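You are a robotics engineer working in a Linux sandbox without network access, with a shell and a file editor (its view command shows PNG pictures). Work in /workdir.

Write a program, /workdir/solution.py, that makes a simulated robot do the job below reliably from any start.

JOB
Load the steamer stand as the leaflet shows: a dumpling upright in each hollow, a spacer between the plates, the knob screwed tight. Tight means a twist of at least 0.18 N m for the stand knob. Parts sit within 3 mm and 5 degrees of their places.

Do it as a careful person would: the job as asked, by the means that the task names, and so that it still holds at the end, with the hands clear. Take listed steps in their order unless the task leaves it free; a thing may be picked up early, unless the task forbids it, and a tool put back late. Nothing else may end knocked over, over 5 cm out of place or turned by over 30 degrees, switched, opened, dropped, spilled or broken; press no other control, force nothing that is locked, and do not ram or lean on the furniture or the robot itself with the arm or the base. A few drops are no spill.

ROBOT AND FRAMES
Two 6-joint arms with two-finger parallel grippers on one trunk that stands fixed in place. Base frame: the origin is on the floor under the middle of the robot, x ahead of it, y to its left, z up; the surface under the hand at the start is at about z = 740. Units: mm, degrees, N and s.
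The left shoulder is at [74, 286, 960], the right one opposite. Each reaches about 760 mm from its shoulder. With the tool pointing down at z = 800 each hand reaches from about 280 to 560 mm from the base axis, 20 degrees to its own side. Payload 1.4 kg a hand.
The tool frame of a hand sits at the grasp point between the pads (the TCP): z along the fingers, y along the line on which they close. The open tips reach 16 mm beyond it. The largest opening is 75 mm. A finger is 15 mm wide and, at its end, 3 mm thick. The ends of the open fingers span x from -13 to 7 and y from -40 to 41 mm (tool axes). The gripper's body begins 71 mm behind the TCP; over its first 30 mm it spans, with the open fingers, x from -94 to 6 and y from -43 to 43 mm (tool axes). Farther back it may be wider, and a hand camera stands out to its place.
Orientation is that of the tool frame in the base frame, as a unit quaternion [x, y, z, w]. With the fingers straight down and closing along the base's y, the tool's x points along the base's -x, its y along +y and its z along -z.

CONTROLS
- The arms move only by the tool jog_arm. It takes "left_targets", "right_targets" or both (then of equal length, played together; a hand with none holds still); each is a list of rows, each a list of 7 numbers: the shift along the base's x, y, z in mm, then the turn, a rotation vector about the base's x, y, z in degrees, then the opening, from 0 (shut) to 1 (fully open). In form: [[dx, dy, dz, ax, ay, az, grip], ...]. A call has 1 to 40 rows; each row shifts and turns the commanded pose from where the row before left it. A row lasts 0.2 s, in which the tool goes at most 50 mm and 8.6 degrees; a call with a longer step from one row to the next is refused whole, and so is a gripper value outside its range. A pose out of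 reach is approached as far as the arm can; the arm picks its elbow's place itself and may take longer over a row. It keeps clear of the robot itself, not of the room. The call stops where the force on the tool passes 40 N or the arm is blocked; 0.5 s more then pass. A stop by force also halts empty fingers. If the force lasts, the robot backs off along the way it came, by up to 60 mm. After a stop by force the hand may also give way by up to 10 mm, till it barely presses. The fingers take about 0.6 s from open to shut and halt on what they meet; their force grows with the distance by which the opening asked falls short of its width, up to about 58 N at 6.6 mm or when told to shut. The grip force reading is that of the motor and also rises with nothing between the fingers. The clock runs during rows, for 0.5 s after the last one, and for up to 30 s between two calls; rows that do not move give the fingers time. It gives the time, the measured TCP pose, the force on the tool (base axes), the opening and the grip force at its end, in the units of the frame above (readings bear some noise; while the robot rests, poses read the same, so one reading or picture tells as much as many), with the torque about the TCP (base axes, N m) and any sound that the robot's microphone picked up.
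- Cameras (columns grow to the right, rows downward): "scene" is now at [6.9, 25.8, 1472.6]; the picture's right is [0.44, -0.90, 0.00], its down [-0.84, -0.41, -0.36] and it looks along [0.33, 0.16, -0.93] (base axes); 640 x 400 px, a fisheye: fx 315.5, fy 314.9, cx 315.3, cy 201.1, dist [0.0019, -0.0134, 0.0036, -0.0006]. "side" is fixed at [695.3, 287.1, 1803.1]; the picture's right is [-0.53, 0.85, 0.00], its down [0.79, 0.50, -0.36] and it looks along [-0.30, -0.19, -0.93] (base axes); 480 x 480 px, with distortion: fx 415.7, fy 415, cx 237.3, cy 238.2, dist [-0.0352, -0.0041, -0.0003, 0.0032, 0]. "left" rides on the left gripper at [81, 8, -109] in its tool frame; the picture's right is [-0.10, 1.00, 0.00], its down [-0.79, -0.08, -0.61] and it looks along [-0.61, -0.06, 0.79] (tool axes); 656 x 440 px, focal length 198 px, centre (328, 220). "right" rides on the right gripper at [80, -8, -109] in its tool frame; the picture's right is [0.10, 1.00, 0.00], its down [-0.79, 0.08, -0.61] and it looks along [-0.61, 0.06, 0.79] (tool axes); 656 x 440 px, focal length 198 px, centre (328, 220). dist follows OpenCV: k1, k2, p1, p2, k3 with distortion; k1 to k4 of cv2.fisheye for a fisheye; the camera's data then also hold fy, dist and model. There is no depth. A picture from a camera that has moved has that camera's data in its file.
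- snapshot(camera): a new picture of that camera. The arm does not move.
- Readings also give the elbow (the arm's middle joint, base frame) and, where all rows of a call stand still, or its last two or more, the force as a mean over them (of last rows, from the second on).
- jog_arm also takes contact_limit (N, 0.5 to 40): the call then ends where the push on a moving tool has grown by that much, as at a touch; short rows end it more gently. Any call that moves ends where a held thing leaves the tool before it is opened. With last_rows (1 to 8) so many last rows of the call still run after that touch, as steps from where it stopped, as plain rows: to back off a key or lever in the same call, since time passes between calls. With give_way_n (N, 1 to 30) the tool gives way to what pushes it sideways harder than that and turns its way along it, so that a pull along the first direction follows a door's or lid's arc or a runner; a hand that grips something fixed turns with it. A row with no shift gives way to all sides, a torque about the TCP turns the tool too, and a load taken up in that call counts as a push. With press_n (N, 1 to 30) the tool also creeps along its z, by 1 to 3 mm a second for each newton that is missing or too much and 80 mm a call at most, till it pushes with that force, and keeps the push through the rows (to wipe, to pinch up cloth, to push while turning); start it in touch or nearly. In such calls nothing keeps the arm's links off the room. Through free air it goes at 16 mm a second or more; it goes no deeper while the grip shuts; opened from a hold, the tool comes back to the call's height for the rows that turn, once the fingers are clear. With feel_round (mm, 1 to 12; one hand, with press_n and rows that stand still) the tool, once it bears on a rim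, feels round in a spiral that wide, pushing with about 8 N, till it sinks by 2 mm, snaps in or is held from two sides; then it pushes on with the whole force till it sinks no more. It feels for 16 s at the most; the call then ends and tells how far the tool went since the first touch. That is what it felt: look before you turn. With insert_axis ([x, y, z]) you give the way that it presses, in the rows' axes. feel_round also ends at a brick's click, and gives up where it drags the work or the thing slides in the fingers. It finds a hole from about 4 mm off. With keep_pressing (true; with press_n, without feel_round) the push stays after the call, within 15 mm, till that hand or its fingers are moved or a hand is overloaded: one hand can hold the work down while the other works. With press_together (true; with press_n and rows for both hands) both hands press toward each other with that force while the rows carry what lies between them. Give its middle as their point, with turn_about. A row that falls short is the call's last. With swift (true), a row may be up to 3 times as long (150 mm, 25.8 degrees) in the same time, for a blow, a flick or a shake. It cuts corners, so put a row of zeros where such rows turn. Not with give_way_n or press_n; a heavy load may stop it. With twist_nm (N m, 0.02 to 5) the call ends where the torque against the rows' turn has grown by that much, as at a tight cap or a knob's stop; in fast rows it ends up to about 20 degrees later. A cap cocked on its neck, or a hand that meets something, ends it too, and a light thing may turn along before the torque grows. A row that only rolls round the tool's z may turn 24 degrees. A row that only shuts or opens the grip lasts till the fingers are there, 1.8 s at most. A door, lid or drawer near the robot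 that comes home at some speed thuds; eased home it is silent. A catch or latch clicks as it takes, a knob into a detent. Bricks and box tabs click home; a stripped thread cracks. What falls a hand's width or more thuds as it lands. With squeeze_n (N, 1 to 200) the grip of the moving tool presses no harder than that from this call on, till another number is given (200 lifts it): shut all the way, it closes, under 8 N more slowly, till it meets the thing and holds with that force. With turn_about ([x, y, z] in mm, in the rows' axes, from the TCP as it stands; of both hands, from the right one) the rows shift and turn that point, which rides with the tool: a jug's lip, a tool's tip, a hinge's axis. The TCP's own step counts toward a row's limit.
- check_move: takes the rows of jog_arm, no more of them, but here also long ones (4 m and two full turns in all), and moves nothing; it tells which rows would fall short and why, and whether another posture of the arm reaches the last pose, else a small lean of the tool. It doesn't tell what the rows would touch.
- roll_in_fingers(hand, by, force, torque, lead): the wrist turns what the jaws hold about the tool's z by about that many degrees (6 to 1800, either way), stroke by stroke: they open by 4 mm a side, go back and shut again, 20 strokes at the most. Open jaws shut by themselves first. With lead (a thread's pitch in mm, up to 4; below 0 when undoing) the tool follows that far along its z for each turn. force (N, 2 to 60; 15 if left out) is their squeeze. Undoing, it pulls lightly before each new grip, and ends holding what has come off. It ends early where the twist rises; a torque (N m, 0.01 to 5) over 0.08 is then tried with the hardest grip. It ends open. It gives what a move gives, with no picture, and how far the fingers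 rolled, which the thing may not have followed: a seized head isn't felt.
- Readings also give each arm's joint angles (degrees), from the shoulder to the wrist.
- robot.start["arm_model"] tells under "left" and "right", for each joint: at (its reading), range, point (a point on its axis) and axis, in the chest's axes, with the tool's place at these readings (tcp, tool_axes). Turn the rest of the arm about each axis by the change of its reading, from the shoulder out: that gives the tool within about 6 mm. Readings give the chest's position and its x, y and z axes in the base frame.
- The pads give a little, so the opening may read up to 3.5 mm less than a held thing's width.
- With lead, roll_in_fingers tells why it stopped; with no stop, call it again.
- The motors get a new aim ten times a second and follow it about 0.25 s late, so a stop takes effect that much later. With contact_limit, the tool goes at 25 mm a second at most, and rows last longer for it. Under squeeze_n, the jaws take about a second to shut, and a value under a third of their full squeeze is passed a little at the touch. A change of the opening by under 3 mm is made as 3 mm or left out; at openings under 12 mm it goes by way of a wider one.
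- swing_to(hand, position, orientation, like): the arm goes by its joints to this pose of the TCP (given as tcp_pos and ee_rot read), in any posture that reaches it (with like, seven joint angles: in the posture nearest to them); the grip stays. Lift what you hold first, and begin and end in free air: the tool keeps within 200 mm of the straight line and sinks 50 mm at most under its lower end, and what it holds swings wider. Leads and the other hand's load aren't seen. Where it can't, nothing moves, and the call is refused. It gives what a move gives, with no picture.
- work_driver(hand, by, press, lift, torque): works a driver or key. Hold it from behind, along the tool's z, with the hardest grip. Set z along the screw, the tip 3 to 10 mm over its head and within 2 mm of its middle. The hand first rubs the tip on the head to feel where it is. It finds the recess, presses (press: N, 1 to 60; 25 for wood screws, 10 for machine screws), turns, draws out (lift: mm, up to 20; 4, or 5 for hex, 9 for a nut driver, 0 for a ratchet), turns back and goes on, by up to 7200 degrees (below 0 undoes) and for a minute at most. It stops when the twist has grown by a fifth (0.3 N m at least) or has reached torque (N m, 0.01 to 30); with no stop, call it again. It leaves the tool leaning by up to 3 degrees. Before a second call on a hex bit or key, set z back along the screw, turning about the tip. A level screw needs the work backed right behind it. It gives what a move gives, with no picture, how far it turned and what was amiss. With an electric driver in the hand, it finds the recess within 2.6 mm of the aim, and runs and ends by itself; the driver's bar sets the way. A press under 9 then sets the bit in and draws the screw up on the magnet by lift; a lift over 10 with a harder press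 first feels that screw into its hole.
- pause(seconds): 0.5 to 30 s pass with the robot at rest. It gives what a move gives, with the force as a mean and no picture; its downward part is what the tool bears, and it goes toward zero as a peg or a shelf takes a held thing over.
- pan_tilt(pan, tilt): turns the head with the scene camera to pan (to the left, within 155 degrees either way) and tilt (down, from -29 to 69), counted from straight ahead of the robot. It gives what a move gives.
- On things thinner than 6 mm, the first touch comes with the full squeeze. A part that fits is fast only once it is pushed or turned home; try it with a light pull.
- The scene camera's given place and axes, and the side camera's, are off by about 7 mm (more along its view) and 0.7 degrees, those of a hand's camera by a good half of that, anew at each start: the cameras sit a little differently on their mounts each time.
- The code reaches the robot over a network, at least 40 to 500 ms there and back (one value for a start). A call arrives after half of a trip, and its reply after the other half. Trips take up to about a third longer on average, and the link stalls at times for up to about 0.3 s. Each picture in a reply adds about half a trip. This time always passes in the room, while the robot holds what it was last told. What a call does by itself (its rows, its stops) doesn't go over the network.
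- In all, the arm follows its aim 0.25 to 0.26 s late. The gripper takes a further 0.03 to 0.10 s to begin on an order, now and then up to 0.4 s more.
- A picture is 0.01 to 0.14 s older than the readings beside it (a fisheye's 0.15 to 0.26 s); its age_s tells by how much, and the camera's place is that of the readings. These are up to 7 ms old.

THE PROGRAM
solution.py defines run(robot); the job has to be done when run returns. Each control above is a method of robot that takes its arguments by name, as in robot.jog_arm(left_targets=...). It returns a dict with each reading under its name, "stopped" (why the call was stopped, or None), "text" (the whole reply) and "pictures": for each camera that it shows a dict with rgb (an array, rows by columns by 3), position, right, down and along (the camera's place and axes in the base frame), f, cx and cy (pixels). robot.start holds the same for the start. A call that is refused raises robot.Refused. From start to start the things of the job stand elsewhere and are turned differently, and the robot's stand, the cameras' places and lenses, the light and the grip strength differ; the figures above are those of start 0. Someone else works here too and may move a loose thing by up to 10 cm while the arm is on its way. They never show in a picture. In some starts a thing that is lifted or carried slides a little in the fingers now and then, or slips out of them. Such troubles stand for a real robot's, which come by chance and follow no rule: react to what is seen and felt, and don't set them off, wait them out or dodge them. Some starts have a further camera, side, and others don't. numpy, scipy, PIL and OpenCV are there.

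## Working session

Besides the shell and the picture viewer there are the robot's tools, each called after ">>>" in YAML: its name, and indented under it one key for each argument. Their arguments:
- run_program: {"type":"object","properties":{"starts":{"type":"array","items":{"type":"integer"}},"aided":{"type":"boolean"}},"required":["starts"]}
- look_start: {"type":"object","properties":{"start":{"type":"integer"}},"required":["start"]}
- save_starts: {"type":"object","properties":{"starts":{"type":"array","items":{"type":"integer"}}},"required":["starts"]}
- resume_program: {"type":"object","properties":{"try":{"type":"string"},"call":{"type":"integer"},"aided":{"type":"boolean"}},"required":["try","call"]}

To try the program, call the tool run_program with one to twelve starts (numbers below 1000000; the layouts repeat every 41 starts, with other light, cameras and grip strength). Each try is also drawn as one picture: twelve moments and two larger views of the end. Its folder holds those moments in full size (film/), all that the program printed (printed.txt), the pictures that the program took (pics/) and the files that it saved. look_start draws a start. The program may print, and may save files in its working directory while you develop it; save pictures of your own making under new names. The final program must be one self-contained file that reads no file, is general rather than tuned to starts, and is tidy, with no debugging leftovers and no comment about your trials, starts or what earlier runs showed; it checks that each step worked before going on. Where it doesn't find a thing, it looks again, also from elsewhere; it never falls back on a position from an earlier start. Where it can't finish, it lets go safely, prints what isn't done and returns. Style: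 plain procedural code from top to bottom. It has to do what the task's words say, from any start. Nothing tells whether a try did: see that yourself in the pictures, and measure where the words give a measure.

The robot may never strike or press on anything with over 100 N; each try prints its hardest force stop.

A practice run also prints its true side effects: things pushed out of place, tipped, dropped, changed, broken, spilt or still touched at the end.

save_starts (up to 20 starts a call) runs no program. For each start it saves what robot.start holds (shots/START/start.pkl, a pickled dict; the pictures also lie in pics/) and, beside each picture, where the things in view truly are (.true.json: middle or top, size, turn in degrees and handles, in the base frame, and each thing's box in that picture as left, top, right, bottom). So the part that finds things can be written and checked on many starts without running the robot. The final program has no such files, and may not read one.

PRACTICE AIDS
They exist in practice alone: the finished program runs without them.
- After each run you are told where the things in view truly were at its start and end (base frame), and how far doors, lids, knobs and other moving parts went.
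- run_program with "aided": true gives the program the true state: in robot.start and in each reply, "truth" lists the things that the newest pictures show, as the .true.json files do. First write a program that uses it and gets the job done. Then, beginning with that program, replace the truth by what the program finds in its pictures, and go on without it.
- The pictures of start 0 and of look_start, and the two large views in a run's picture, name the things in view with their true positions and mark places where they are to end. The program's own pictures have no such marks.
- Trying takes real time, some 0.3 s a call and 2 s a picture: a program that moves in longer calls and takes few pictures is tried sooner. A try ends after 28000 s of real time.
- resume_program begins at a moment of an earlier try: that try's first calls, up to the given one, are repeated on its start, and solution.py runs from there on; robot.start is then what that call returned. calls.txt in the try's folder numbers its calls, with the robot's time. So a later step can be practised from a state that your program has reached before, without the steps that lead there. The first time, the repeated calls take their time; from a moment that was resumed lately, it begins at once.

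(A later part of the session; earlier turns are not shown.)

```bash
cd /workdir && cat src/p6_skills.py
```

```text
# ---------------------------------------------------------------- what is where

def in_tool(thing, tool):
    return new_thing(thing.kind, (thing.place - tool[0]) @ tool[1], tool[1].T @ thing.axes)


def in_room(load, tool):
    return new_thing(load.kind, tool[0] + tool[1] @ load.place, tool[1] @ load.axes)


def yaw_of(thing):
    return bearing(thing.axes[:, 0])


def stack(kind=None):
    """The parts that are in their places, from the bottom up."""
    return sorted((thing for thing in W.things if thing.done and kind in (None, thing.kind)), key=lambda thing: thing.place[2])


def loose(kind):
    return [thing for thing in obstacles() if thing.kind == kind and not thing.done]


def astray():
    """Loose parts that lie on the top plate."""
    return [thing for thing in obstacles() if not thing.done and thing.place[2] > TABLE + 20]


def seat():
    """Where the next part comes to rest on the rod."""
    return W.stand.place + UP * sum(HEIGHT[thing.kind] for thing in stack() if thing.kind in ("stand", "plate", "spacer"))


def rod_top():
    return W.stand.place + HEIGHT["rod"] * UP


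def hollows():
    return on_thing(stack("plate")[-1], HOLLOW_RADIUS * toward(45 + 90.0 * np.arange(4)) + HOLLOW_FLOOR * UP)


def empty_hollows():
    return [n for n, base in enumerate(hollows()) if all(length(thing.place - base) > 10 for thing in stack("dumpling"))]


def held_things(view):
    arm = W.arms.get(view.camera)
    return [in_room(arm.load, view.tool)] if arm and arm.load else []


def lose(thing):
    """Forget a part that is not where it was thought to be; it will be searched for."""
    W.things.remove(thing)
    W.lost_at = thing.place


def spot(view, thing):
    """Refine where a loose, upright thing stands."""
    others = obstacles(thing) + held_things(view)
    found, seen, fits = fit_outline(view, thing, SLIDING, others)
    good = seen > 0.3 and fits > 0.6
    if thing.kind == "plate" and good:
        found, holes = fit_holes(view, found, SLIDING_AND_SPINNING, others)
        found, good = new_thing("plate", at_height(found.place, thing.place[2]), about(2, yaw_of(found))), holes >= 8
    if thing.kind == "dumpling":
        found, good = fit_pleats(view, found if good else thing, square(6), others)
    note("spot", thing.kind, found.place, found.place - thing.place, "%.2f %.2f %.2f" % (seen, fits, W.score), "doubt %.2f" % view.doubt, vs_truth(found))
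    if not good:
        lose(thing)
        raise Trouble(f"the {thing.kind} is not where it was")
    thing.place, thing.axes = found.place, found.axes


def spot_stand(view, search=6.0):
    """Refine where the stand is, by its top plate once it has one. Says whether that worked."""
    before, top = W.stand.place, (stack("plate") or [W.stand])[-1]
    above = [thing for thing in stack() if thing.place[2] >= top.place[2]]
    if top is W.stand:
        found, seen, fits = fit_outline(view, top, SLIDING, obstacles(top) + held_things(view))
        good = seen > 0.45 and fits > 0.55
        found = found if length(found.place - before) > 2.5 else top
        note("stand", found.place - before, "%.2f %.2f" % (seen, fits), "doubt %.2f" % view.doubt, vs_truth(found))
    else:
        others = above[1:] + [new_thing("rod", before)] + held_things(view)
        found, holes = fit_holes(view, top, SLIDING_AND_SPINNING, others, search)
        good = holes >= 7
        note("stack", found.place - top.place, "%.1f" % (yaw_of(found) - yaw_of(top)), holes, "doubt %.2f" % view.doubt, vs_truth(found))
    if good:
        spin = about(2, yaw_of(found) - yaw_of(top))
        for thing in above:
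            thing.place, thing.axes = before + spin @ (thing.place - before), spin @ thing.axes
        for thing in stack():
            thing.place = thing.place + (found.place - before) * [1, 1, 0]
    return good


def still_holds(arm):
    hold = HOLDS[arm.load.kind]
    return -(11 if arm.load.kind == "dumpling" else 4.5) < arm.width - hold.width < 3


def check_load(arm, view):
    """Measure how the part sits in the fingers, where it may have slid down."""
    load, held = arm.load, in_room(arm.load, view.tool)
    if not still_holds(arm):
        raise Trouble(f"the {load.kind} has left the fingers")
    if load.kind == "plate":
        found, holes = fit_holes(view, held, 5 * np.eye(6), yaws=np.arange(-8, 9.0))
        good = holes >= 8
        note("holes", holes)
    elif load.kind == "dumpling":
        across = view.tool[1][:, 1]
        shifts = np.array([down * UP + aside * across for down in np.arange(-15, 5, 0.5) for aside in (-1, 0, 1)])
        found, good = fit_pleats(view, held, shifts, squash=np.eye(3) - (1 - arm.width / 37) * np.outer(across, across))
        note("pleats %.2f" % W.score)
    else:
        found, seen, fits = fit_outline(view, held, SINKING)
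        good = seen > 0.15 and fits > 0.5
        note("outline %.2f %.2f" % (seen, fits))
    note("in hand", load.kind, good, found.place - held.place, turn_of(found.axes @ held.axes.T), arm.width, vs_truth(held))
    if good and (load.kind == "plate" or abs(found.place - held.place)[2] > 2):
        found = in_tool(found, view.tool)
        load.place, load.axes = found.place, found.axes
    if load.kind == "plate" and not good:
        raise Trouble("the plate has shifted in the fingers")


# ---------------------------------------------------------------- taking and putting

def hover_over(arm, thing, load, heading):
    """Go over a part and look at it. Says whether it stands as the plan took it to."""
    make_room_for(arm)
    jaws(arm, HOLDS[thing.kind].width + HOLDS[thing.kind].slack)
    place, axes = pose_for(load, thing.place, heading)
    travel(arm, place + HOVER * UP, axes)
    place, yaw = thing.place, yaw_of(thing)
    spot(look(arm), thing)
    return length(thing.place - place) < 10 and abs(wrap(yaw_of(thing) - yaw, 90)) < 4


def grip(arm, thing, load):
    """Shut the jaws on a part, which they centre between them."""
    jaws(arm, 0, HOLDS[thing.kind].squeeze)
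    view = look(arm)
    arm.load = in_tool(thing, view.tool)
    note("grip", arm.load.place - load.place, arm.width)
    arm.load.place[1], arm.load.thing = load.place[1], thing
    check_load(arm, view)


def take(arm, thing, load, heading):
    place, axes = pose_for(load, thing.place, heading)
    come_down(arm, place, axes, (2.5, 2.2), load.place)
    grip(arm, thing, load)
    arm.bears = WEIGHT[thing.kind]
    glide(arm, place + HOVER * UP, axes, 0.3)
    check_load(arm, look(arm))


def let_go(arm, base):
    thing, hold = arm.load.thing, HOLDS[arm.load.kind]
    thing.place, thing.axes = base, about(2, yaw_of(in_room(arm.load, tool_pose(arm))))
    arm.load, arm.bears = None, 0.0
    jaws(arm, hold.width + hold.slack / 2)
    return thing


def lift_clear(arm, least=HOVER):
    """Lift the hand straight up, by the least height and on till it and its load are clear of everything."""
    place, axes = tool_pose(arm)
    places = place + np.arange(least, 200, 10)[:, None] * UP
    spare, gaps = clearance(arm, places, np.tile(axes, (len(places), 1, 1)), max(arm.opening, arm.width), obstacles(), arm.load)
    glide(arm, places[np.argmax(np.where(spare > 0.5, np.minimum(gaps, 14), -99))], axes, 0.3)


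def put_down(arm, base, heading):
    """Stand the part on the table or the leaf."""
    place, axes = pose_for(arm.load, base, heading)
    travel(arm, place + HOVER * UP, axes)
    check_load(arm, look(arm))
    glide(arm, *pose_for(arm.load, base + 8 * UP, heading))
    touch_down(arm, *pose_for(arm.load, base, heading))
    thing = let_go(arm, base)
    lift_clear(arm)
    spot(look(arm), thing)


def look_at_stand(arm, place, axes):
    """Find the stand from beside a pose over it, where the load does not hide it."""
    target = on_thing(stack("plate")[-1], STEAM_HOLES) if stack("plate") else on_thing(W.stand, CLOUDS["stand"][:72:3])
    offsets = [[way, out, 0, 0, tilt] for way in range(-32, 33, 8) for out in (0, -70, 50) for tilt in (0, 15)]
    places, attitudes = node_poses(arm, as_node(arm, place, axes) + offsets)
    spare, gaps = clearance(arm, places, attitudes, arm.width, obstacles(), arm.load)
    options = []
    for n in np.flatnonzero((spare > 3) & (gaps > 12)):
        view = Record(**{**vars(arm.view), "tool": (places[n], attitudes[n]), "width": arm.width})
        view.place, view.axes = lens_pose(arm, arm.errors, *view.tool)
        share = sample(in_sight(view, held_things(view)), project(view, target)[None], 0).mean()
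        detour = length(places[n] - place) + length(places[n] - tool_pose(arm)[0])
        options.append((0.5 * detour + 3 * offsets[n][4] - 700 * min(share, 0.85), n))
    for _, n in sorted(options)[:7:3]:
        travel(arm, places[n], attitudes[n])
        view = look(arm)
        if arm.load:
            check_load(arm, view)
        if spot_stand(view):
            return
    W.stand_lost, W.lost_at = True, W.stand.place
    raise Trouble("the stand is not where it was")


def onto_rod(arm, heading):
    """Lower the held part over the rod's end."""
    def pose(up):
        return pose_for(arm.load, rod_top() + up * UP, heading)

    look_at_stand(arm, *pose(22))
    travel(arm, *pose(22))
    check_load(arm, look(arm))
    come_down(arm, *pose(5), (1.2, 4), arm.load.place)
    glide(arm, *pose(-11), 0.1, False)
    view = look(arm)
    check_load(arm, view)
    depth = rod_top()[2] - in_room(arm.load, view.tool).place[2]
    note("entered %.1f" % depth, miss_of(arm, *pose(-11)), arm.force)
    if depth < 3.5:
        raise Trouble(f"the {arm.load.kind} has missed the rod")


def thread_on(arm, heading):
    """Lower a plate or spacer down the rod."""
    onto_rod(arm, heading)
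    base = seat()
    glide(arm, *pose_for(arm.load, base + 6 * UP, heading), 0.25, False)
    touch_down(arm, *pose_for(arm.load, base, heading))
    let_go(arm, base).done = True
    lift_clear(arm, max(HOVER, rod_top()[2] + 20 - tool_pose(arm)[0][2]))
    spot_stand(look(arm))


def nest(arm, number, heading):
    """Set a dumpling into a hollow of the top plate."""
    def pose(up):
        return pose_for(arm.load, hollows()[number] + up * UP, heading)

    travel(arm, *pose(HOVER))
    view = look(arm)
    check_load(arm, view)
    if not spot_stand(view):
        look_at_stand(arm, *pose(HOVER + 40))
        travel(arm, *pose(HOVER))
    come_down(arm, *pose(2.0), (1.4, 1.8), arm.load.place)
    dumpling = let_go(arm, hollows()[number])
    lift_clear(arm)
    view = look(arm)
    spot_stand(view)
    dumpling.place = hollows()[number]
    found, good = fit_pleats(view, dumpling, square(9), [new_thing("rod", W.stand.place)])
    note("NESTED", found.place - dumpling.place, "%.2f" % W.score, vs_truth(dumpling))
    if not good:
        lose(dumpling)
    dumpling.place, dumpling.done = found.place, length(found.place - dumpling.place) < 2.6
    if not (good and dumpling.done):
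        raise Trouble("the dumpling does not sit right in its hollow")


# ---------------------------------------------------------------- screwing

PITCH, THREAD_LENGTH, TIGHT = 1.25, 7.0, 0.38  # the twist read for tight leaves room for the joints' friction


def stroke_range(arm, load):
    """The first and last heading of the longest clockwise stroke that the arm can give the knob."""
    headings = bearing(W.stand.place - arm.foot) + np.arange(120, -121, -5.0)
    solids = [thing for thing in obstacles() if thing.kind != "knob"]
    spare = spare_angle(arm, motor_angles(arm, *pose_for(load, seat(), headings)))
    good = (spare > 5) & np.isfinite(heading_costs(arm, load, seat(), 30, HOLDS["knob"].slack, solids, headings))
    runs = [run[good[run]] for run in np.split(np.arange(len(good)), np.flatnonzero(np.diff(good)) + 1)]
    run = max(runs, key=len)
    return (headings[run[0]], headings[run[-1]]) if len(run) else (0.0, 0.0)


def stroke(arm, first, last):
    """Turn the gripped knob, in ever smaller steps as it nears its seat. Says whether it is tight.

    The hand presses down meanwhile: only its friction on the table keeps the stand from turning along.
    """
    heading, twist = first, 0.0
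    base = in_room(arm.load, tool_pose(arm)).place
    arm.bears = -2.2 if W.turned else -1.0
    while heading > last and twist < TIGHT:
        step = min(12 if twist > 0.13 else 28 if W.turned > 1500 else 80, heading - last)
        heading, W.turned = heading - step, W.turned + step
        glide(arm, *pose_for(arm.load, at_height(W.stand.place, base[2]), heading), 1.2 if step > 30 else 0.7, False)
        twist = arm.torque[2]
        note("turn %d" % W.turned, in_room(arm.load, tool_pose(arm)).place - seat(), arm.force, arm.torque)
    arm.bears = 0.0
    glide(arm, *pose_for(arm.load, at_height(W.stand.place, base[2]), heading + 10 * twist), 0.7, False)
    return twist >= TIGHT


def screw_tight(arm, load):
    """Screw the knob down, stroke by stroke."""
    knob, (first, last) = stack("knob")[0], stroke_range(arm, load)

    def base():
        return seat() + max(THREAD_LENGTH - PITCH * W.turned / 360, 0) * UP

    while W.turned < 3600:
        if not arm.load:
            spot_stand(look(arm))
            glide(arm, *pose_for(load, base() + 2 * UP, first))
            knob.place = base()
            grip(arm, knob, load)
        tight = stroke(arm, first + wrap(bearing(tool_pose(arm)[1][:, 1]) - 90 - first), last)
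        let_go(arm, base())
        jaws(arm, HOLDS["knob"].width + HOLDS["knob"].slack)
        if tight:
            break
        headings = np.linspace(last, first - 8, 60)
        follow(arm, through(arm, *pose_for(load, base() + 2 * UP, headings)), 1.4)
    lift_clear(arm, 20)
    view = look(arm)
    spot_stand(view)
    found, seen, fits = fit_outline(view, new_thing("knob", seat()), SINKING)
    note("KNOB", found.place - seat(), "%.2f %.2f" % (seen, fits), W.turned, vs_truth(found))
    if not tight:
        raise Trouble("the knob turns without getting tight")
    if fits > 0.5 and found.place[2] > seat()[2] + 3.5:
        raise Trouble("the knob jams above the top plate")
    W.tight = True
```

```bash
cd /workdir && cat src/p7_job.py; cat off.py lg.py vw.py
```

```text
# ---------------------------------------------------------------- planning a transfer

def ways_to_put(kind, base, rise):
    """Every arm and hold that can lower such a part onto base, with the cost of each heading."""
    ways, solids = [], [thing for thing in obstacles() if thing not in astray()]
    for arm in W.arms.values():
        for rank, tilt in enumerate(HOLDS[kind].tilts):
            load = ideal_load(kind, tilt)
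            costs = heading_costs(arm, load, base, rise, HOLDS[kind].slack / 2, solids) + HOLDS[kind].reluctance * rank
            if np.isfinite(costs.min()):
                ways.append(Record(arm=arm, load=load, costs=costs))
    return ways


def ways_to_screw():
    """Every arm and hold that gives the knob long strokes; it is put on where a stroke begins."""
    ways = []
    for arm in W.arms.values():
        for rank, tilt in enumerate(HOLDS["knob"].tilts[:4]):
            load = ideal_load("knob", tilt)
            first, last = stroke_range(arm, load)
            if first - last > 80:
                costs = np.where(abs(wrap(HEADINGS - first + 10)) <= 5, 1200 / (first - last) + 0.2 * rank, np.inf)
                ways.append(Record(arm=arm, load=load, costs=costs))
    return ways


def best_transfer(thing, ways, yaw=None):
    """The cheapest way that can also pick the thing up, with the heading for that; or None."""
    best = None
    for way in sorted(ways, key=lambda way: way.costs.min()):
        if best and way.costs.min() + 3.8 > best.cost:
            break
        spin = 0 if yaw is None else wrap(yaw - yaw_of(thing), 90)
        picks = heading_costs(way.arm, way.load, thing.place, HOVER, HOLDS[thing.kind].slack, obstacles(thing), HEADINGS - spin)
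        total = picks[:, None] + way.costs + abs(wrap(HEADINGS[:, None] - HEADINGS)) / 400
        if yaw is not None:
            total[(HEADINGS[:, None] - HEADINGS) % 90 != 0] = np.inf
        if np.isfinite(total.min()) and (best is None or total.min() < best.cost):
            best = Record(**vars(way), cost=total.min(), thing=thing, pick=HEADINGS[np.argmin(total.min(1))] - spin)
    return best


def best_heading(arm, base, rise, yaw=None):
    """The handiest heading for lowering the part that is held onto base."""
    headings = HEADINGS
    if yaw is not None:
        headings = yaw - yaw_of(in_room(arm.load, pose_for(arm.load, base, 0.0))) + np.arange(0, 360, 90)
    now = bearing(tool_pose(arm)[1][:, 1]) - 90
    costs = heading_costs(arm, arm.load, base, rise, HOLDS[arm.load.kind].slack / 2, obstacles(), headings)
    if not np.isfinite(costs.min()):
        raise Trouble(f"the {arm.load.kind} cannot be put in its place as it is held")
    return headings[np.argmin(costs + abs(wrap(headings - now)) / 400)]


def reach_costs(arm, load, bases):
    """How awkward it is for the joints alone to take a part from each of these places."""
    headings = bearing(bases - arm.foot)[:, None] + np.arange(-90, 91, 30)
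    places, axes = pose_for(load, bases[:, None], headings)
    spare = np.minimum(*(spare_angle(arm, motor_angles(arm, places + up * UP, axes)) for up in (0, HOVER))).max(1)
    return np.where(spare > 3, 60 / np.clip(spare, 3, 25), np.inf)


def free_places(thing):
    """Where a part could be stood, and how cramped it would be there; dumplings stay on the leaf."""
    places = PLAN[::4, ::4].reshape(-1, 3)
    room = plan_value(W.room_on_leaf if thing.kind == "dumpling" else W.room_on_table, places)
    for other in obstacles(thing):
        room = np.minimum(room, length((places - other.place)[:, :2]) - RADIUS["plate" if other.kind == "stand" else other.kind])
    room -= RADIUS["plate" if thing.kind == "stand" else thing.kind]
    return places[room > 12] + 4 * UP * (thing.kind == "dumpling"), 2.5 * ramp(room[room > 12], 40, 12)


def best_put(arm, load, thing, places, costs):
    """The cheapest of the most promising places, as cost, place and heading."""
    best = np.inf, None, None
    for n in np.argsort(costs)[:12]:
        if costs[n] + 3.8 < best[0]:
            puts = heading_costs(arm, load, places[n], HOVER, HOLDS[thing.kind].slack, obstacles(thing))
            best = min(best, (costs[n] + puts.min(), places[n], HEADINGS[np.argmin(puts)]), key=lambda option: option[0])
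    return best


def shift_thing(thing, places, wishes):
    """Move a loose part to one of these places; wishes gives the cost of each."""
    options = []
    for arm in W.arms.values():
        for rank, tilt in enumerate(HOLDS[thing.kind].tilts):
            load = ideal_load(thing.kind, tilt)
            picks = heading_costs(arm, load, thing.place, HOVER, HOLDS[thing.kind].slack, obstacles(thing))
            if np.isfinite(picks.min()):
                costs = wishes + reach_costs(arm, load, places) + picks.min() + 0.3 * HOLDS[thing.kind].reluctance * rank
                options.append((costs, arm, load, HEADINGS[np.argmin(picks)]))
    best = None
    for costs, arm, load, pick in sorted(options, key=lambda option: option[0].min()):
        if best is None or costs.min() + 3.8 < best[0]:
            cost, place, put = best_put(arm, load, thing, places, costs)
            if np.isfinite(cost) and (best is None or cost < best[0]):
                best = cost, arm, load, pick, place, put
    if best is None:
        raise Trouble(f"neither arm can move the {thing.kind}")
    _, arm, load, pick, place, put = best
    note("SHIFT", thing.kind, thing.place, "->", place, arm.name, "tilt %.0f" % tilt_of(load), pick, put, "cost %.1f" % best[0])
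    if hover_over(arm, thing, load, pick):
        take(arm, thing, load, pick)
        put_down(arm, place, put)


def set_aside(arm):
    """Put what the hand holds down on a free place nearby."""
    places, cramped = free_places(arm.load.thing)
    costs = cramped + reach_costs(arm, arm.load, places) + length(places - tool_pose(arm)[0]) / 150
    cost, place, heading = best_put(arm, arm.load, arm.load.thing, places, costs)
    if not np.isfinite(cost):
        raise Trouble(f"there is no place to put the {arm.load.kind} down")
    put_down(arm, place, heading)


def bring_nearer(thing, ways):
    """Stand a part where one of these ways can pick it up."""
    places, cramped = free_places(thing)
    wishes = np.min([np.minimum(reach_costs(way.arm, way.load, places), length(places - way.arm.foot) / 10) + way.costs.min() for way in ways], 0)
    away = length(places - thing.place)
    shift_thing(thing, places, wishes + cramped + away / 300 + 99 * (away < 30))


def fetch(kind, ways, yaw=None):
    """Pick up the handiest part of a kind, after bringing one within reach if need be. Returns the arm."""
    for arm in W.arms.values():
        if arm.load and arm.load.kind == kind:
            return arm
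        if arm.load:
            set_aside(arm)
    if not ways:
        raise Trouble(f"neither arm can put the {kind} in its place")
    for _ in range(7):
        things = sorted([thing for thing in loose(kind) if thing in astray()] or loose(kind), key=lambda thing: length(thing.place - W.stand.place))
        plans = [plan for plan in (best_transfer(thing, ways, yaw) for thing in things[:4]) if plan]
        plan = min(plans, key=lambda plan: plan.cost + things.index(plan.thing) / 2, default=None)
        if plan is None or plan.cost > min(way.costs.min() for way in ways) + 16:
            bring_nearer(things[0], ways)
            continue
        note("FETCH", kind, plan.thing.place, plan.arm.name, "tilt %.0f" % tilt_of(plan.load), "pick %.0f" % plan.pick, "cost %.1f" % plan.cost)
        if hover_over(plan.arm, plan.thing, plan.load, plan.pick):
            take(plan.arm, plan.thing, plan.load, plan.pick)
            return plan.arm
    raise Trouble(f"no {kind} could be brought within reach")


# ---------------------------------------------------------------- the steps of the job

def stand_cost(places):
    near, far = np.sort([length((places - arm.foot)[..., :2]) for arm in W.arms.values()], 0)
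    return np.maximum(near - 365, 0) / 5 + np.maximum(310 - near, 0) / 5 + np.maximum(far - 400, 0) / 40


def place_stand():
    """Move the stand to where the arms can work from above its rod."""
    for arm in W.arms.values():
        if arm.load:
            set_aside(arm)
    places, cramped = free_places(W.stand)
    wishes = stand_cost(places) + cramped + length(places - W.stand.place) / 100
    if stand_cost(W.stand.place) > wishes.min() + 2 + W.stand_moves:
        W.stand_moves += 1
        shift_thing(W.stand, places, wishes)
    else:
        W.stand.done = True


def add_plate():
    near = min(W.arms.values(), key=lambda arm: length(W.stand.place - arm.foot))
    yaw = yaw_of(stack("plate")[0]) if stack("plate") else bearing(W.stand.place - near.foot)
    rise = (rod_top() - seat())[2] + 22
    arm = fetch("plate", ways_to_put("plate", seat(), rise), yaw)
    thread_on(arm, best_heading(arm, seat(), rise, yaw))


def add_spacer():
    rise = (rod_top() - seat())[2] + 22
    arm = fetch("spacer", ways_to_put("spacer", seat(), rise))
    thread_on(arm, best_heading(arm, seat(), rise))


def add_dumpling():
    number = empty_hollows()[0]
    arm = fetch("dumpling", ways_to_put("dumpling", hollows()[number], HOVER))
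    nest(arm, number, best_heading(arm, hollows()[number], HOVER))


def add_knob():
    arm = fetch("knob", ways_to_screw())
    onto_rod(arm, stroke_range(arm, arm.load)[0])
    knob = arm.load.thing
    knob.place, knob.done, W.turned = seat() + THREAD_LENGTH * UP, True, 0.0
    screw_tight(arm, ideal_load("knob", tilt_of(arm.load)))


def tighten_knob():
    """Take up the screwing again with the knob already on the rod."""
    way = min(ways_to_screw(), key=lambda way: way.costs.min(), default=None)
    if way is None:
        raise Trouble("neither arm can turn the knob")
    make_room_for(way.arm)
    jaws(way.arm, HOLDS["knob"].width + HOLDS["knob"].slack)
    place, axes = pose_for(way.load, stack("knob")[0].place, stroke_range(way.arm, way.load)[0])
    travel(way.arm, place + 30 * UP, axes)
    screw_tight(way.arm, way.load)


def next_step():
    """The leaflet's next step; None when all are done."""
    plates, spacers = len(stack("plate")), len(stack("spacer"))
    if not W.stand.done:
        return place_stand
    if plates and empty_hollows():
        return add_dumpling
    if plates < COUNT["plate"]:
        return add_plate if plates == spacers else add_spacer
    if not stack("knob"):
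        return add_knob
    return None if W.tight else tighten_knob


# ---------------------------------------------------------------- searching and recovering

def missing():
    return [kind for kind in COUNT if sum(thing.kind == kind for thing in W.things) < COUNT[kind]]


def search_view(view):
    """Add the missing parts that a picture shows."""
    for kind in missing():
        others = obstacles() + held_things(view)
        for found in find_standing(view, kind, (450, 100), 600, others if W.surveyed else ()):
            apart = all(length((found.place - thing.place)[:2]) > 0.8 * (RADIUS[kind] + RADIUS[thing.kind]) for thing in obstacles())
            if apart and kind in missing() and plan_value(W.on_table, found.place):
                W.things.append(found)
                W.stand = found if kind == "stand" else W.stand
                note("found", kind, found.place, view.camera, vs_truth(found))
    if W.stand_lost:
        top = (stack("plate") or [W.stand])[-1]
        others = [thing for thing in obstacles() if not thing.done] + held_things(view)
        for found in find_standing(view, top.kind, top.place, 130, others, top.place[2])[:1]:
            shift = found.place - top.place
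            for thing in stack():
                thing.place = thing.place + shift
            W.stand_lost, W.stand.done = False, top is not W.stand
            note("found the stand", shift, view.camera)


def search():
    """Look for what is missing: with the hands as they are, with the head, then with the hands from all round."""
    def done():
        return not missing() and not W.stand_lost

    for arm in W.arms.values():
        if not done() and abs(arm.q - PARKED).max() > 4:
            search_view(look(arm))
    for pan, tilt in [(10, 55), (-15, 62), (35, 62)]:
        if not done():
            make_room_for(None)
            search_view(head_view(pan, tilt))
    stations = [(arm, *survey_pose(arm, *station)) for arm in W.arms.values() for station in SURVEY]
    for arm, place, axes in sorted(stations, key=lambda station: length(station[1] - W.lost_at)):
        if not done():
            make_room_for(arm)
            travel(arm, place + 25 * UP, axes)
            search_view(look(arm))
    if not done():
        raise Trouble(f"the search has not found the {', '.join(missing()) or 'stand'}")


def recover(failures):
    """Get the hands clear after a step has failed, and find what has gone astray."""
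    for arm in W.arms.values():
        if arm.load and arm.load.thing.done:
            let_go(arm, arm.load.thing.place)
        elif arm.load and not still_holds(arm):
            arm.load.thing.place = in_room(arm.load, tool_pose(arm)).place
            lose(arm.load.thing)
            arm.load, arm.bears = None, 0.0
        if not arm.load and arm.opening == 0:
            jaws(arm, min(arm.width + 12, JAW_SPAN))
        if abs(arm.q - PARKED).max() > 4:
            lift_clear(arm, 0)
        if not arm.aim_known:
            park(arm)
            reset_aim(arm)
    search()
    for arm in W.arms.values():
        if arm.load and failures % 2 == 0:
            set_aside(arm)


def work():
    failures = 0
    while failures or next_step():
        checkpoint()
        try:
            if failures:
                recover(failures)
            if next_step():
                next_step()()
            failures = 0
        except Trouble as trouble:
            failures += 1
            if failures > 7:
                raise
            print(f"Trying again: {trouble}.")
    make_room_for(None)


def wake(robot):
    vars(W).clear()
    vars(W).update(robot=robot, random=np.random.default_rng(0), arms={name: new_arm(name, robot.start) for name in HANDS},
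                   lean=np.zeros(3), fit=np.zeros(79), sightings={name: [] for name in HANDS},
                   map_places=np.zeros((0, 2)), map_looks=np.zeros((0, 128), np.float32), tray=None, things=[],
                   stand=None, stand_moves=0, stand_lost=False, lost_at=np.array([450, 100, TABLE]), surveyed=False, turned=0.0, tight=False)


def survey():
    view = head_view()
    map_fixtures(view)
    search_view(view)
    W.surveyed = True
    search()
"""offline planner test: python3 off.py STATE.pkl ... | layout numbers (perfect motion, no vision)"""
import sys,glob,time,traceback,json,pickle
src=''.join(open(f).read() for f in sorted(glob.glob('/workdir/src/p*.py')))+open('/workdir/src/dev.py').read()
exec(compile(src,'solution.py','exec'))
QUIET='-q' in sys.argv
print=_print
def note(*a):
    if a[0] in ('SHIFT',) or (a[0] in ('FETCH','KNOB') and not QUIET): print('  ',len(stack()),*a)
def checkpoint(): pass
def vs_truth(t): return ''
ROWS=[0]
def send(arm,aims,**o):
    ROWS[0]+=len(aims)+2.5
    arm.aim=np.array(aims[-1]); arm.q=arm.aim.copy(); arm.force=np.zeros(3); arm.torque=np.array([0,0,max(.05,(W.turned-2000)*.014)])
def trailing(arm,q,way): return 1e-6*np.asarray(way,float)+0*q
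def learn_trailing(*a): pass
def come_down(arm,place,axes,*a): glide(arm,place+14*UP,axes); glide(arm,place,axes,.15); return np.zeros(3)
def jaws(arm,opening,squeeze=None):
    arm.opening=opening; arm.width=opening or HOLDS[KIND[0]].width; ROWS[0]+=7; return arm.width
KIND=[None]
_take=take
def take(arm,thing,*a): KIND[0]=thing.kind; return _take(arm,thing,*a)
def look(arm):
    v=Record(camera=arm.name,rgb=np.zeros((440,656,3),'f4'),lens={},focal=np.array([198.,198]),centre=np.array([327.5,219.5]),tool=tool_pose(arm),width=arm.width,doubt=0)
    v.place,v.axes=lens_pose(arm,arm.errors,*v.tool); arm.view=v; return v
def spot(*a): pass
def spot_stand(*a): return True
def check_load(*a): pass
def fit_pleats(v,d,*a,**k): return d,True
def fit_outline_(v,d,*a,**k): return d,1,1
class Fake:
    n=base=time=0; truth=[]
    def __init__(s,start): s.start=start
def layout(n):
    """things and fixtures from a saved start; parts hidden by the arms come from start 0, shifted"""
    def load(n):
        st=pickle.load(open(f'/workdir/shots/{n}/start.pkl','rb'))
        T={}
        for f in glob.glob(f'/workdir/shots/{n}/pics/*.true.json'):
            j=json.load(open(f))
            for t in (j if isinstance(j,list) else j['things']): T[t['name'],tuple(t['centre'])]=t
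        return st,list(T.values())
    st,T=load(n); fake=Fake(st); fake.snapshot=lambda camera:st; wake(fake)
    view=new_view('scene'); classify(view); map_fixtures(view)
    K={v:k for k,v in NAMES.items()}
    for t in sorted(T,key=lambda t:'stand' not in t['name']):
        k=K[t['name']]; W.things.append(new_thing(k,at_height(t['centre'],TABLE+4*(k=='dumpling')),about(2,t['yaw']) if k=='plate' else None))
    W.stand=W.things[0]; W.surveyed=True; search_view(view)
    for k in missing():
        while k in missing():
            P,c=free_places(new_thing(k,[0,0,0])); ref=np.mean([t.place for t in W.things if t.kind==('spacer' if k=='knob' else k)],0)
            W.things.append(new_thing(k,P[np.argmin(length(P-ref))])); print('   made up',k)
    for a in W.arms.values(): a.q=PARKED.copy(); a.aim=PARKED.copy(); look(a)
    return loose('knob')[0].place[:2].round()
if __name__=='__main__':
  real_fit=fit_outline
  for f in [a for a in sys.argv[1:] if a[0]!='-']:
    fit_outline=real_fit; d=layout(int(f)) if f.isdigit() else load_state(Fake(None),f)
    fit_outline=fit_outline_; t=time.time(); ROWS[0]=0
    print(f,d,'stand',W.stand.place[:2].round())
    try:
        while next_step(): next_step()()
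    except Trouble as e: print('   TROUBLE',len(stack()),e)
    print('   cpu %.0f, motion %.0f s'%(time.time()-t,ROWS[0]/5))
"""lg.py RUN A B : log lines between two calls"""
import sys,glob,re
for l in open(glob.glob(f'/workdir/runs/{sys.argv[1]}*')[0]+'/log.txt'):
    m=re.match(r'\[(\d+) ',l)
    if m and int(sys.argv[2])<=int(m[1])<=int(sys.argv[3]) and (len(sys.argv)<5 or re.search(sys.argv[4],l)): print(re.sub(r'\s+',' ',l).replace('[ ','[')[:170])
import pickle,glob,cv2,numpy as np,sys
exec(''.join(open(f).read() for f in sorted(glob.glob('/workdir/src/p*.py'))))
np.set_printoptions(precision=2,suppress=True,linewidth=170)
W.arms={'left':Record(side=1,foot=np.array([60,300,960.])),'right':Record(side=-1,foot=np.array([60,-300,960.]))}; W.tray=None
def rundir(run): return glob.glob(f'/workdir/runs/{run}*')[0]
def shots(run):
    num=lambda f:int(f.split('/')[-1].split('_')[0]); F=sorted(glob.glob(run+'/pics/*.png'),key=num)
    n=sum(len(r.get('pictures') or {}) for k,_,r in pickle.load(open(run+'/calls.pkl','rb'))[1:] if r!='refused')
    return F[len(F)-n:]
def calls(run): return pickle.load(open(rundir(run)+'/calls.pkl','rb'))
def views(run,want=None):
    out=[]
    run=rundir(run); F=shots(run)
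    for d in pickle.load(open(run+'/views.pkl','rb')):
        if want and not want(d['tag']): continue
        v=Record(**d); v.rgb=cv2.imread(F[d['shot']])[...,::-1].astype(np.float32); out.append(v)
    return out
def bgr(a,gamma=.8): return np.ascontiguousarray((255*(np.clip(np.nan_to_num(a),0,255)/255)**gamma).astype(np.uint8)[...,::-1])
def sheet(ims,cols,name='v/a.png'):
    h=max(i.shape[0] for i in ims); w=max(i.shape[1] for i in ims)
    ims=[np.pad(i,((0,h-i.shape[0]),(0,w-i.shape[1]),(0,0))) for i in ims]; ims+=[ims[0]*0]*(-len(ims)%cols)
    cv2.imwrite(name,np.vstack([np.hstack(ims[i:i+cols]) for i in range(0,len(ims),cols)]))
def crop(v,c,half,k,pts=(),label=None):
    c=np.round(c); t=(np.arange(2*half*k)+.5)/k-half
    s=-1 if v.camera!='scene' else 1
    px=np.dstack(np.meshgrid(c[0]+s*t,c[1]+s*t)).astype('f4')
    im=bgr(cv2.remap(v.rgb,px[...,0],px[...,1],cv2.INTER_CUBIC))
    for n,P in enumerate(pts):
        for p in np.reshape(P,(-1,2)):
            if np.isfinite(p).all(): cv2.circle(im,tuple(np.clip(np.round((s*(p-c)+half)*k-.5),-99,9999).astype(int).tolist()),1,[(0,255,0),(255,128,0),(0,255,255),(255,0,255)][n%4],-1)
    cv2.putText(im,label if label is not None else f'{v.tag} {v.call}',(3,13),0,.45,(255,255,0))
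    return im
def side(v,c,half,z0,z1,k,label=None,ticks=10):
    """picture resampled on the vertical plane through c facing the camera; k px per mm"""
    d=unit((np.array([c[0],c[1],0])-v.place)*[1,1,0]); r=np.array([d[1],-d[0],0])
    u,z=np.meshgrid(np.arange(-half*k,half*k+1)/k,z1-np.arange(0,(z1-z0)*k+1)/k)
    px=project(v,np.array([c[0],c[1],0])+u[...,None]*r+z[...,None]*UP).astype('f4')
    im=bgr(cv2.remap(v.rgb,px[...,0],px[...,1],cv2.INTER_CUBIC))
    for zz in range(int(np.ceil(z0/ticks)*ticks),int(z1)+1,ticks):
        y=int(round((z1-zz)*k)); cv2.line(im,(0,y),(8,y),(0,255,0)); cv2.putText(im,str(zz),(9,y+4),0,.35,(0,255,0))
    for uu in range(-int(half//5*5),int(half)+1,5):
        x=int(round((uu+half)*k)); cv2.line(im,(x,im.shape[0]-1),(x,im.shape[0]-(16 if uu==0 else 9 if uu%10==0 else 5)),(0,255,255))
    cv2.putText(im,label if label is not None else f'{v.tag} {v.call}',(40,13),0,.45,(255,255,0))
    return im
def top(v,c,half,k,label=None,pts=()):
    g=level_grid(c,half,1/k,c[2]); px=project(v,g).astype('f4')
    im=bgr(cv2.remap(v.rgb,px[...,0],px[...,1],cv2.INTER_CUBIC))
    for n,P in enumerate(pts):
        for p in np.reshape(P,(-1,np.shape(P)[-1])):
            cv2.circle(im,(int(round((p[0]-c[0]+half)*k)),int(round((p[1]-c[1]+half)*k))),1,[(0,255,0),(255,128,0),(0,255,255),(255,0,255)][n%4],-1)
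    cv2.putText(im,label if label is not None else f'{v.tag} {v.call}',(3,13),0,.45,(255,255,0))
    return im
def tri(obs):
    A=np.zeros((3,3));b=np.zeros(3)
    for v,px in obs:
        d=rays(v,px); M=np.eye(3)-np.outer(d,d); A+=M; b+=M@v.place
    p=np.linalg.solve(A,b); return p,[project(v,p)-px for v,px in obs]
def plot(pts,title='',w=260,h=300):
    """pts: (x,y,colour index,filled)"""
    im=np.full((h,w,3),255,np.uint8)
    if not len(pts): return im
    P=np.array(pts,float); lo,hi=P[:,:2].min(0),P[:,:2].max(0); pad=(hi-lo)*.06+1e-3; lo-=pad; hi+=pad
    f=lambda x,y:(int(34+(x-lo[0])/(hi[0]-lo[0])*(w-38)),int(h-16-(y-lo[1])/(hi[1]-lo[1])*(h-32)))
    for k in (0,1):
        st=min(s for s in (.01,.02,.05,.1,.2,.5,1,2,5,10,20,50,100,200,500) if (hi[k]-lo[k])/s<(5.5,9)[k])
        for t in np.arange(np.ceil(lo[k]/st)*st,hi[k],st):
            a,b=(f(t,lo[1]),f(t,hi[1])) if k==0 else (f(lo[0],t),f(hi[0],t)); cv2.line(im,a,b,(215,)*3)
            cv2.putText(im,'%g'%round(t,3),(a[0]-10,h-3) if k==0 else (0,a[1]+4),0,.35,(0,0,0))
    for x,y,c,fill in P: cv2.circle(im,f(x,y),3 if fill else 2,[(0,0,255),(255,0,0),(0,150,0),(0,0,0),(200,0,200),(0,160,220)][int(c)%6],-1 if fill else 1)
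    cv2.putText(im,title,(40,12),0,.45,(0,0,0)); return im

def show(v,things,half=60,k=3,label=None):
    P=[project(v,outline(v,t)[0]) for t in things]+[project(v,on_thing(t,STEAM_HOLES)) for t in things if t.kind=='plate']
    return crop(v,project(v,on_thing(things[0],HEIGHT[things[0].kind]/2*UP)),half,k,P,label)
```

```bash
cd /workdir && ls runs/023_start*/ | head -120; ls runs | tail -8; python3 lg.py 023_start4 90 140
```

```text
runs/023_start1/:
calls.pkl
calls.txt
film
film.png
log.txt
pics
printed.txt
solution.py
state_00_43.pkl
state_00_61.pkl
state_01_61.pkl
state_01_94.pkl
state_01_95.pkl
state_02_127.pkl
state_03_148.pkl
state_04_166.pkl
state_05_184.pkl
state_06_203.pkl
state_07_228.pkl
state_08_277.pkl
state_09_295.pkl
state_10_313.pkl
state_11_333.pkl
state_12_352.pkl
state_12_357.pkl
state_13_403.pkl
state_14_448.pkl
state_15_466.pkl
state_16_486.pkl
state_17_505.pkl
state_18_525.pkl
views.pkl

runs/023_start24/:
calls.pkl
calls.txt
film
film.png
log.txt
pics
printed.txt
solution.py
state_00_43.pkl
state_00_61.pkl
state_01_61.pkl
state_02_86.pkl
state_03_105.pkl
state_04_124.pkl
state_04_135.pkl
state_04_153.pkl
state_04_163.pkl
state_04_172.pkl
state_04_181.pkl
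state_04_190.pkl
state_04_199.pkl
views.pkl

runs/023_start4/:
calls.pkl
calls.txt
film
film.png
log.txt
pics
printed.txt
solution.py
state_00_43.pkl
state_01_43.pkl
state_02_67.pkl
state_03_100.pkl
state_03_88.pkl
state_04_127.pkl
state_04_130.pkl
state_04_135.pkl
state_04_140.pkl
state_04_145.pkl
state_04_150.pkl
state_04_155.pkl
state_04_160.pkl
views.pkl
018_start0
019_start0
020_start0
021_start0
022_start0
023_start1
023_start24
023_start4
[91 235s] spot dumpling [347.16 -16.15 744. ] [-1.31 0.23 0. ] 1.00 1.00 0.46 doubt 0.25 T [0.8 -0.9 0. ] tilt 0 
[93 240s] down [0.27 -0.15 -1.63] [-2.6 1.3 0.1] 
[97 243s] grip [-0.76 0.64 1.22] 30.9 
[97 243s] pleats 0.55 
[97 243s] in hand dumpling True [0.16 0.45 0.05] [0. 0. 0.] 30.9 T [1.1 -1.3 -0. ] tilt 0 
[99 246s] pleats 0.51 
[99 246s] in hand dumpling True [0.11 0.31 0.06] [0. 0. 0.] 30.9 T [0.7 -1.3 0.1] tilt 1 
[100 251s] PRINT [100] stopped in row 8 (left hand): the held thing left the tool; the commanded pose is now the measured one 
[100 251s] PRINT Trying again: the left arm stopped short: stopped in row 8 (left hand): the held thing left the tool; the commanded pose is now the measured one. 
[100 251s] == stack 3 
[107 263s] found dumpling [445.13 44.45 740. ] scene T [-0.1 -6.5 -6. ] tilt 128 
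[107 263s] FETCH dumpling [280.69 -9.5 744. ] left tilt -0 pick -60 cost 8.7 
[110 274s] spot dumpling [280.31 -9.27 744. ] [-0.37 0.23 0. ] 1.00 1.00 0.49 doubt 0.54 T [-0.3 -1.7 0. ] tilt 0 
[112 278s] down [-0.67 -0.43 -1.83] [-0.5 1.6 0.4] 
[116 282s] grip [0.52 -0.49 2.02] 30.9 
[116 282s] pleats 0.54 
[116 282s] in hand dumpling True [-0.06 -0.04 0.24] [0. 0. 0.] 30.9 T [0.3 -2. -0. ] tilt 1 
[118 285s] pleats 0.53 
[118 285s] in hand dumpling True [-0.24 -0.14 0.3 ] [0. 0. 0.] 30.9 T [-0.3 -1.6 -0.5] tilt 1 
[120 290s] pleats 0.52 
[120 290s] in hand dumpling True [-0.09 0. 0.6 ] [0. 0. 0.] 30.9 T [0.8 -1.4 -0.1] tilt 1 
[120 290s] stack [-0.01 -0.57 -0.69] 0.0 18 doubt 0.35 T [0. 0.3 0.7] tilt 0 
[122 294s] down [-1.48 -0.06 -1.14] [0.2 0.2 1. ] 
[124 297s] down [0.38 0.18 -0.75] [0.1 0.9 0.1] 
[127 301s] stack [-0.1 0.24 -0.64] -0.0 20 doubt 0.29 T [1.1 0. 0.6] tilt 0 
[127 301s] NESTED [-0.89 -0.36 0. ] 0.46 T [0.7 -1.2 0. ] tilt 0 
[127 301s] == stack 4 
[127 301s] FETCH dumpling [445.13 44.45 740. ] left tilt -0 pick 40 cost 8.7 
[130 313s] spot dumpling [442.23 44.43 740. ] [-2.9 -0.02 0. ] 1.00 0.95 0.14 doubt 0.35 T [2.8 -6.4 -6. ] tilt 128 
[130 313s] PRINT Trying again: the dumpling is not where it was. 
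[130 313s] == stack 4 
[132 315s] found dumpling [444.44 44.64 740. ] left T [0.6 -6.6 -6. ] tilt 128 
[132 315s] FETCH dumpling [444.44 44.64 740. ] left tilt -0 pick 40 cost 8.7 
[135 320s] spot dumpling [439.83 49.86 740. ] [-4.61 5.22 0. ] 1.00 0.95 0.14 doubt 0.21 T [5.2 -11.9 -6. ] tilt 128 
[135 320s] PRINT Trying again: the dumpling is not where it was. 
[135 320s] == stack 4 
[137 322s] found dumpling [444.44 44.41 740. ] left T [0.6 -6.4 -6. ] tilt 128 
[137 322s] FETCH dumpling [444.44 44.41 740. ] left tilt -0 pick 40 cost 8.7 
[140 326s] spot dumpling [442.96 43.65 740. ] [-1.48 -0.76 0. ] 1.00 0.96 0.16 doubt 0.24 T [2. -5.6 -6. ] tilt 128 
[140 326s] PRINT Trying again: the dumpling is not where it was. 
[140 326s] == stack 4 
```

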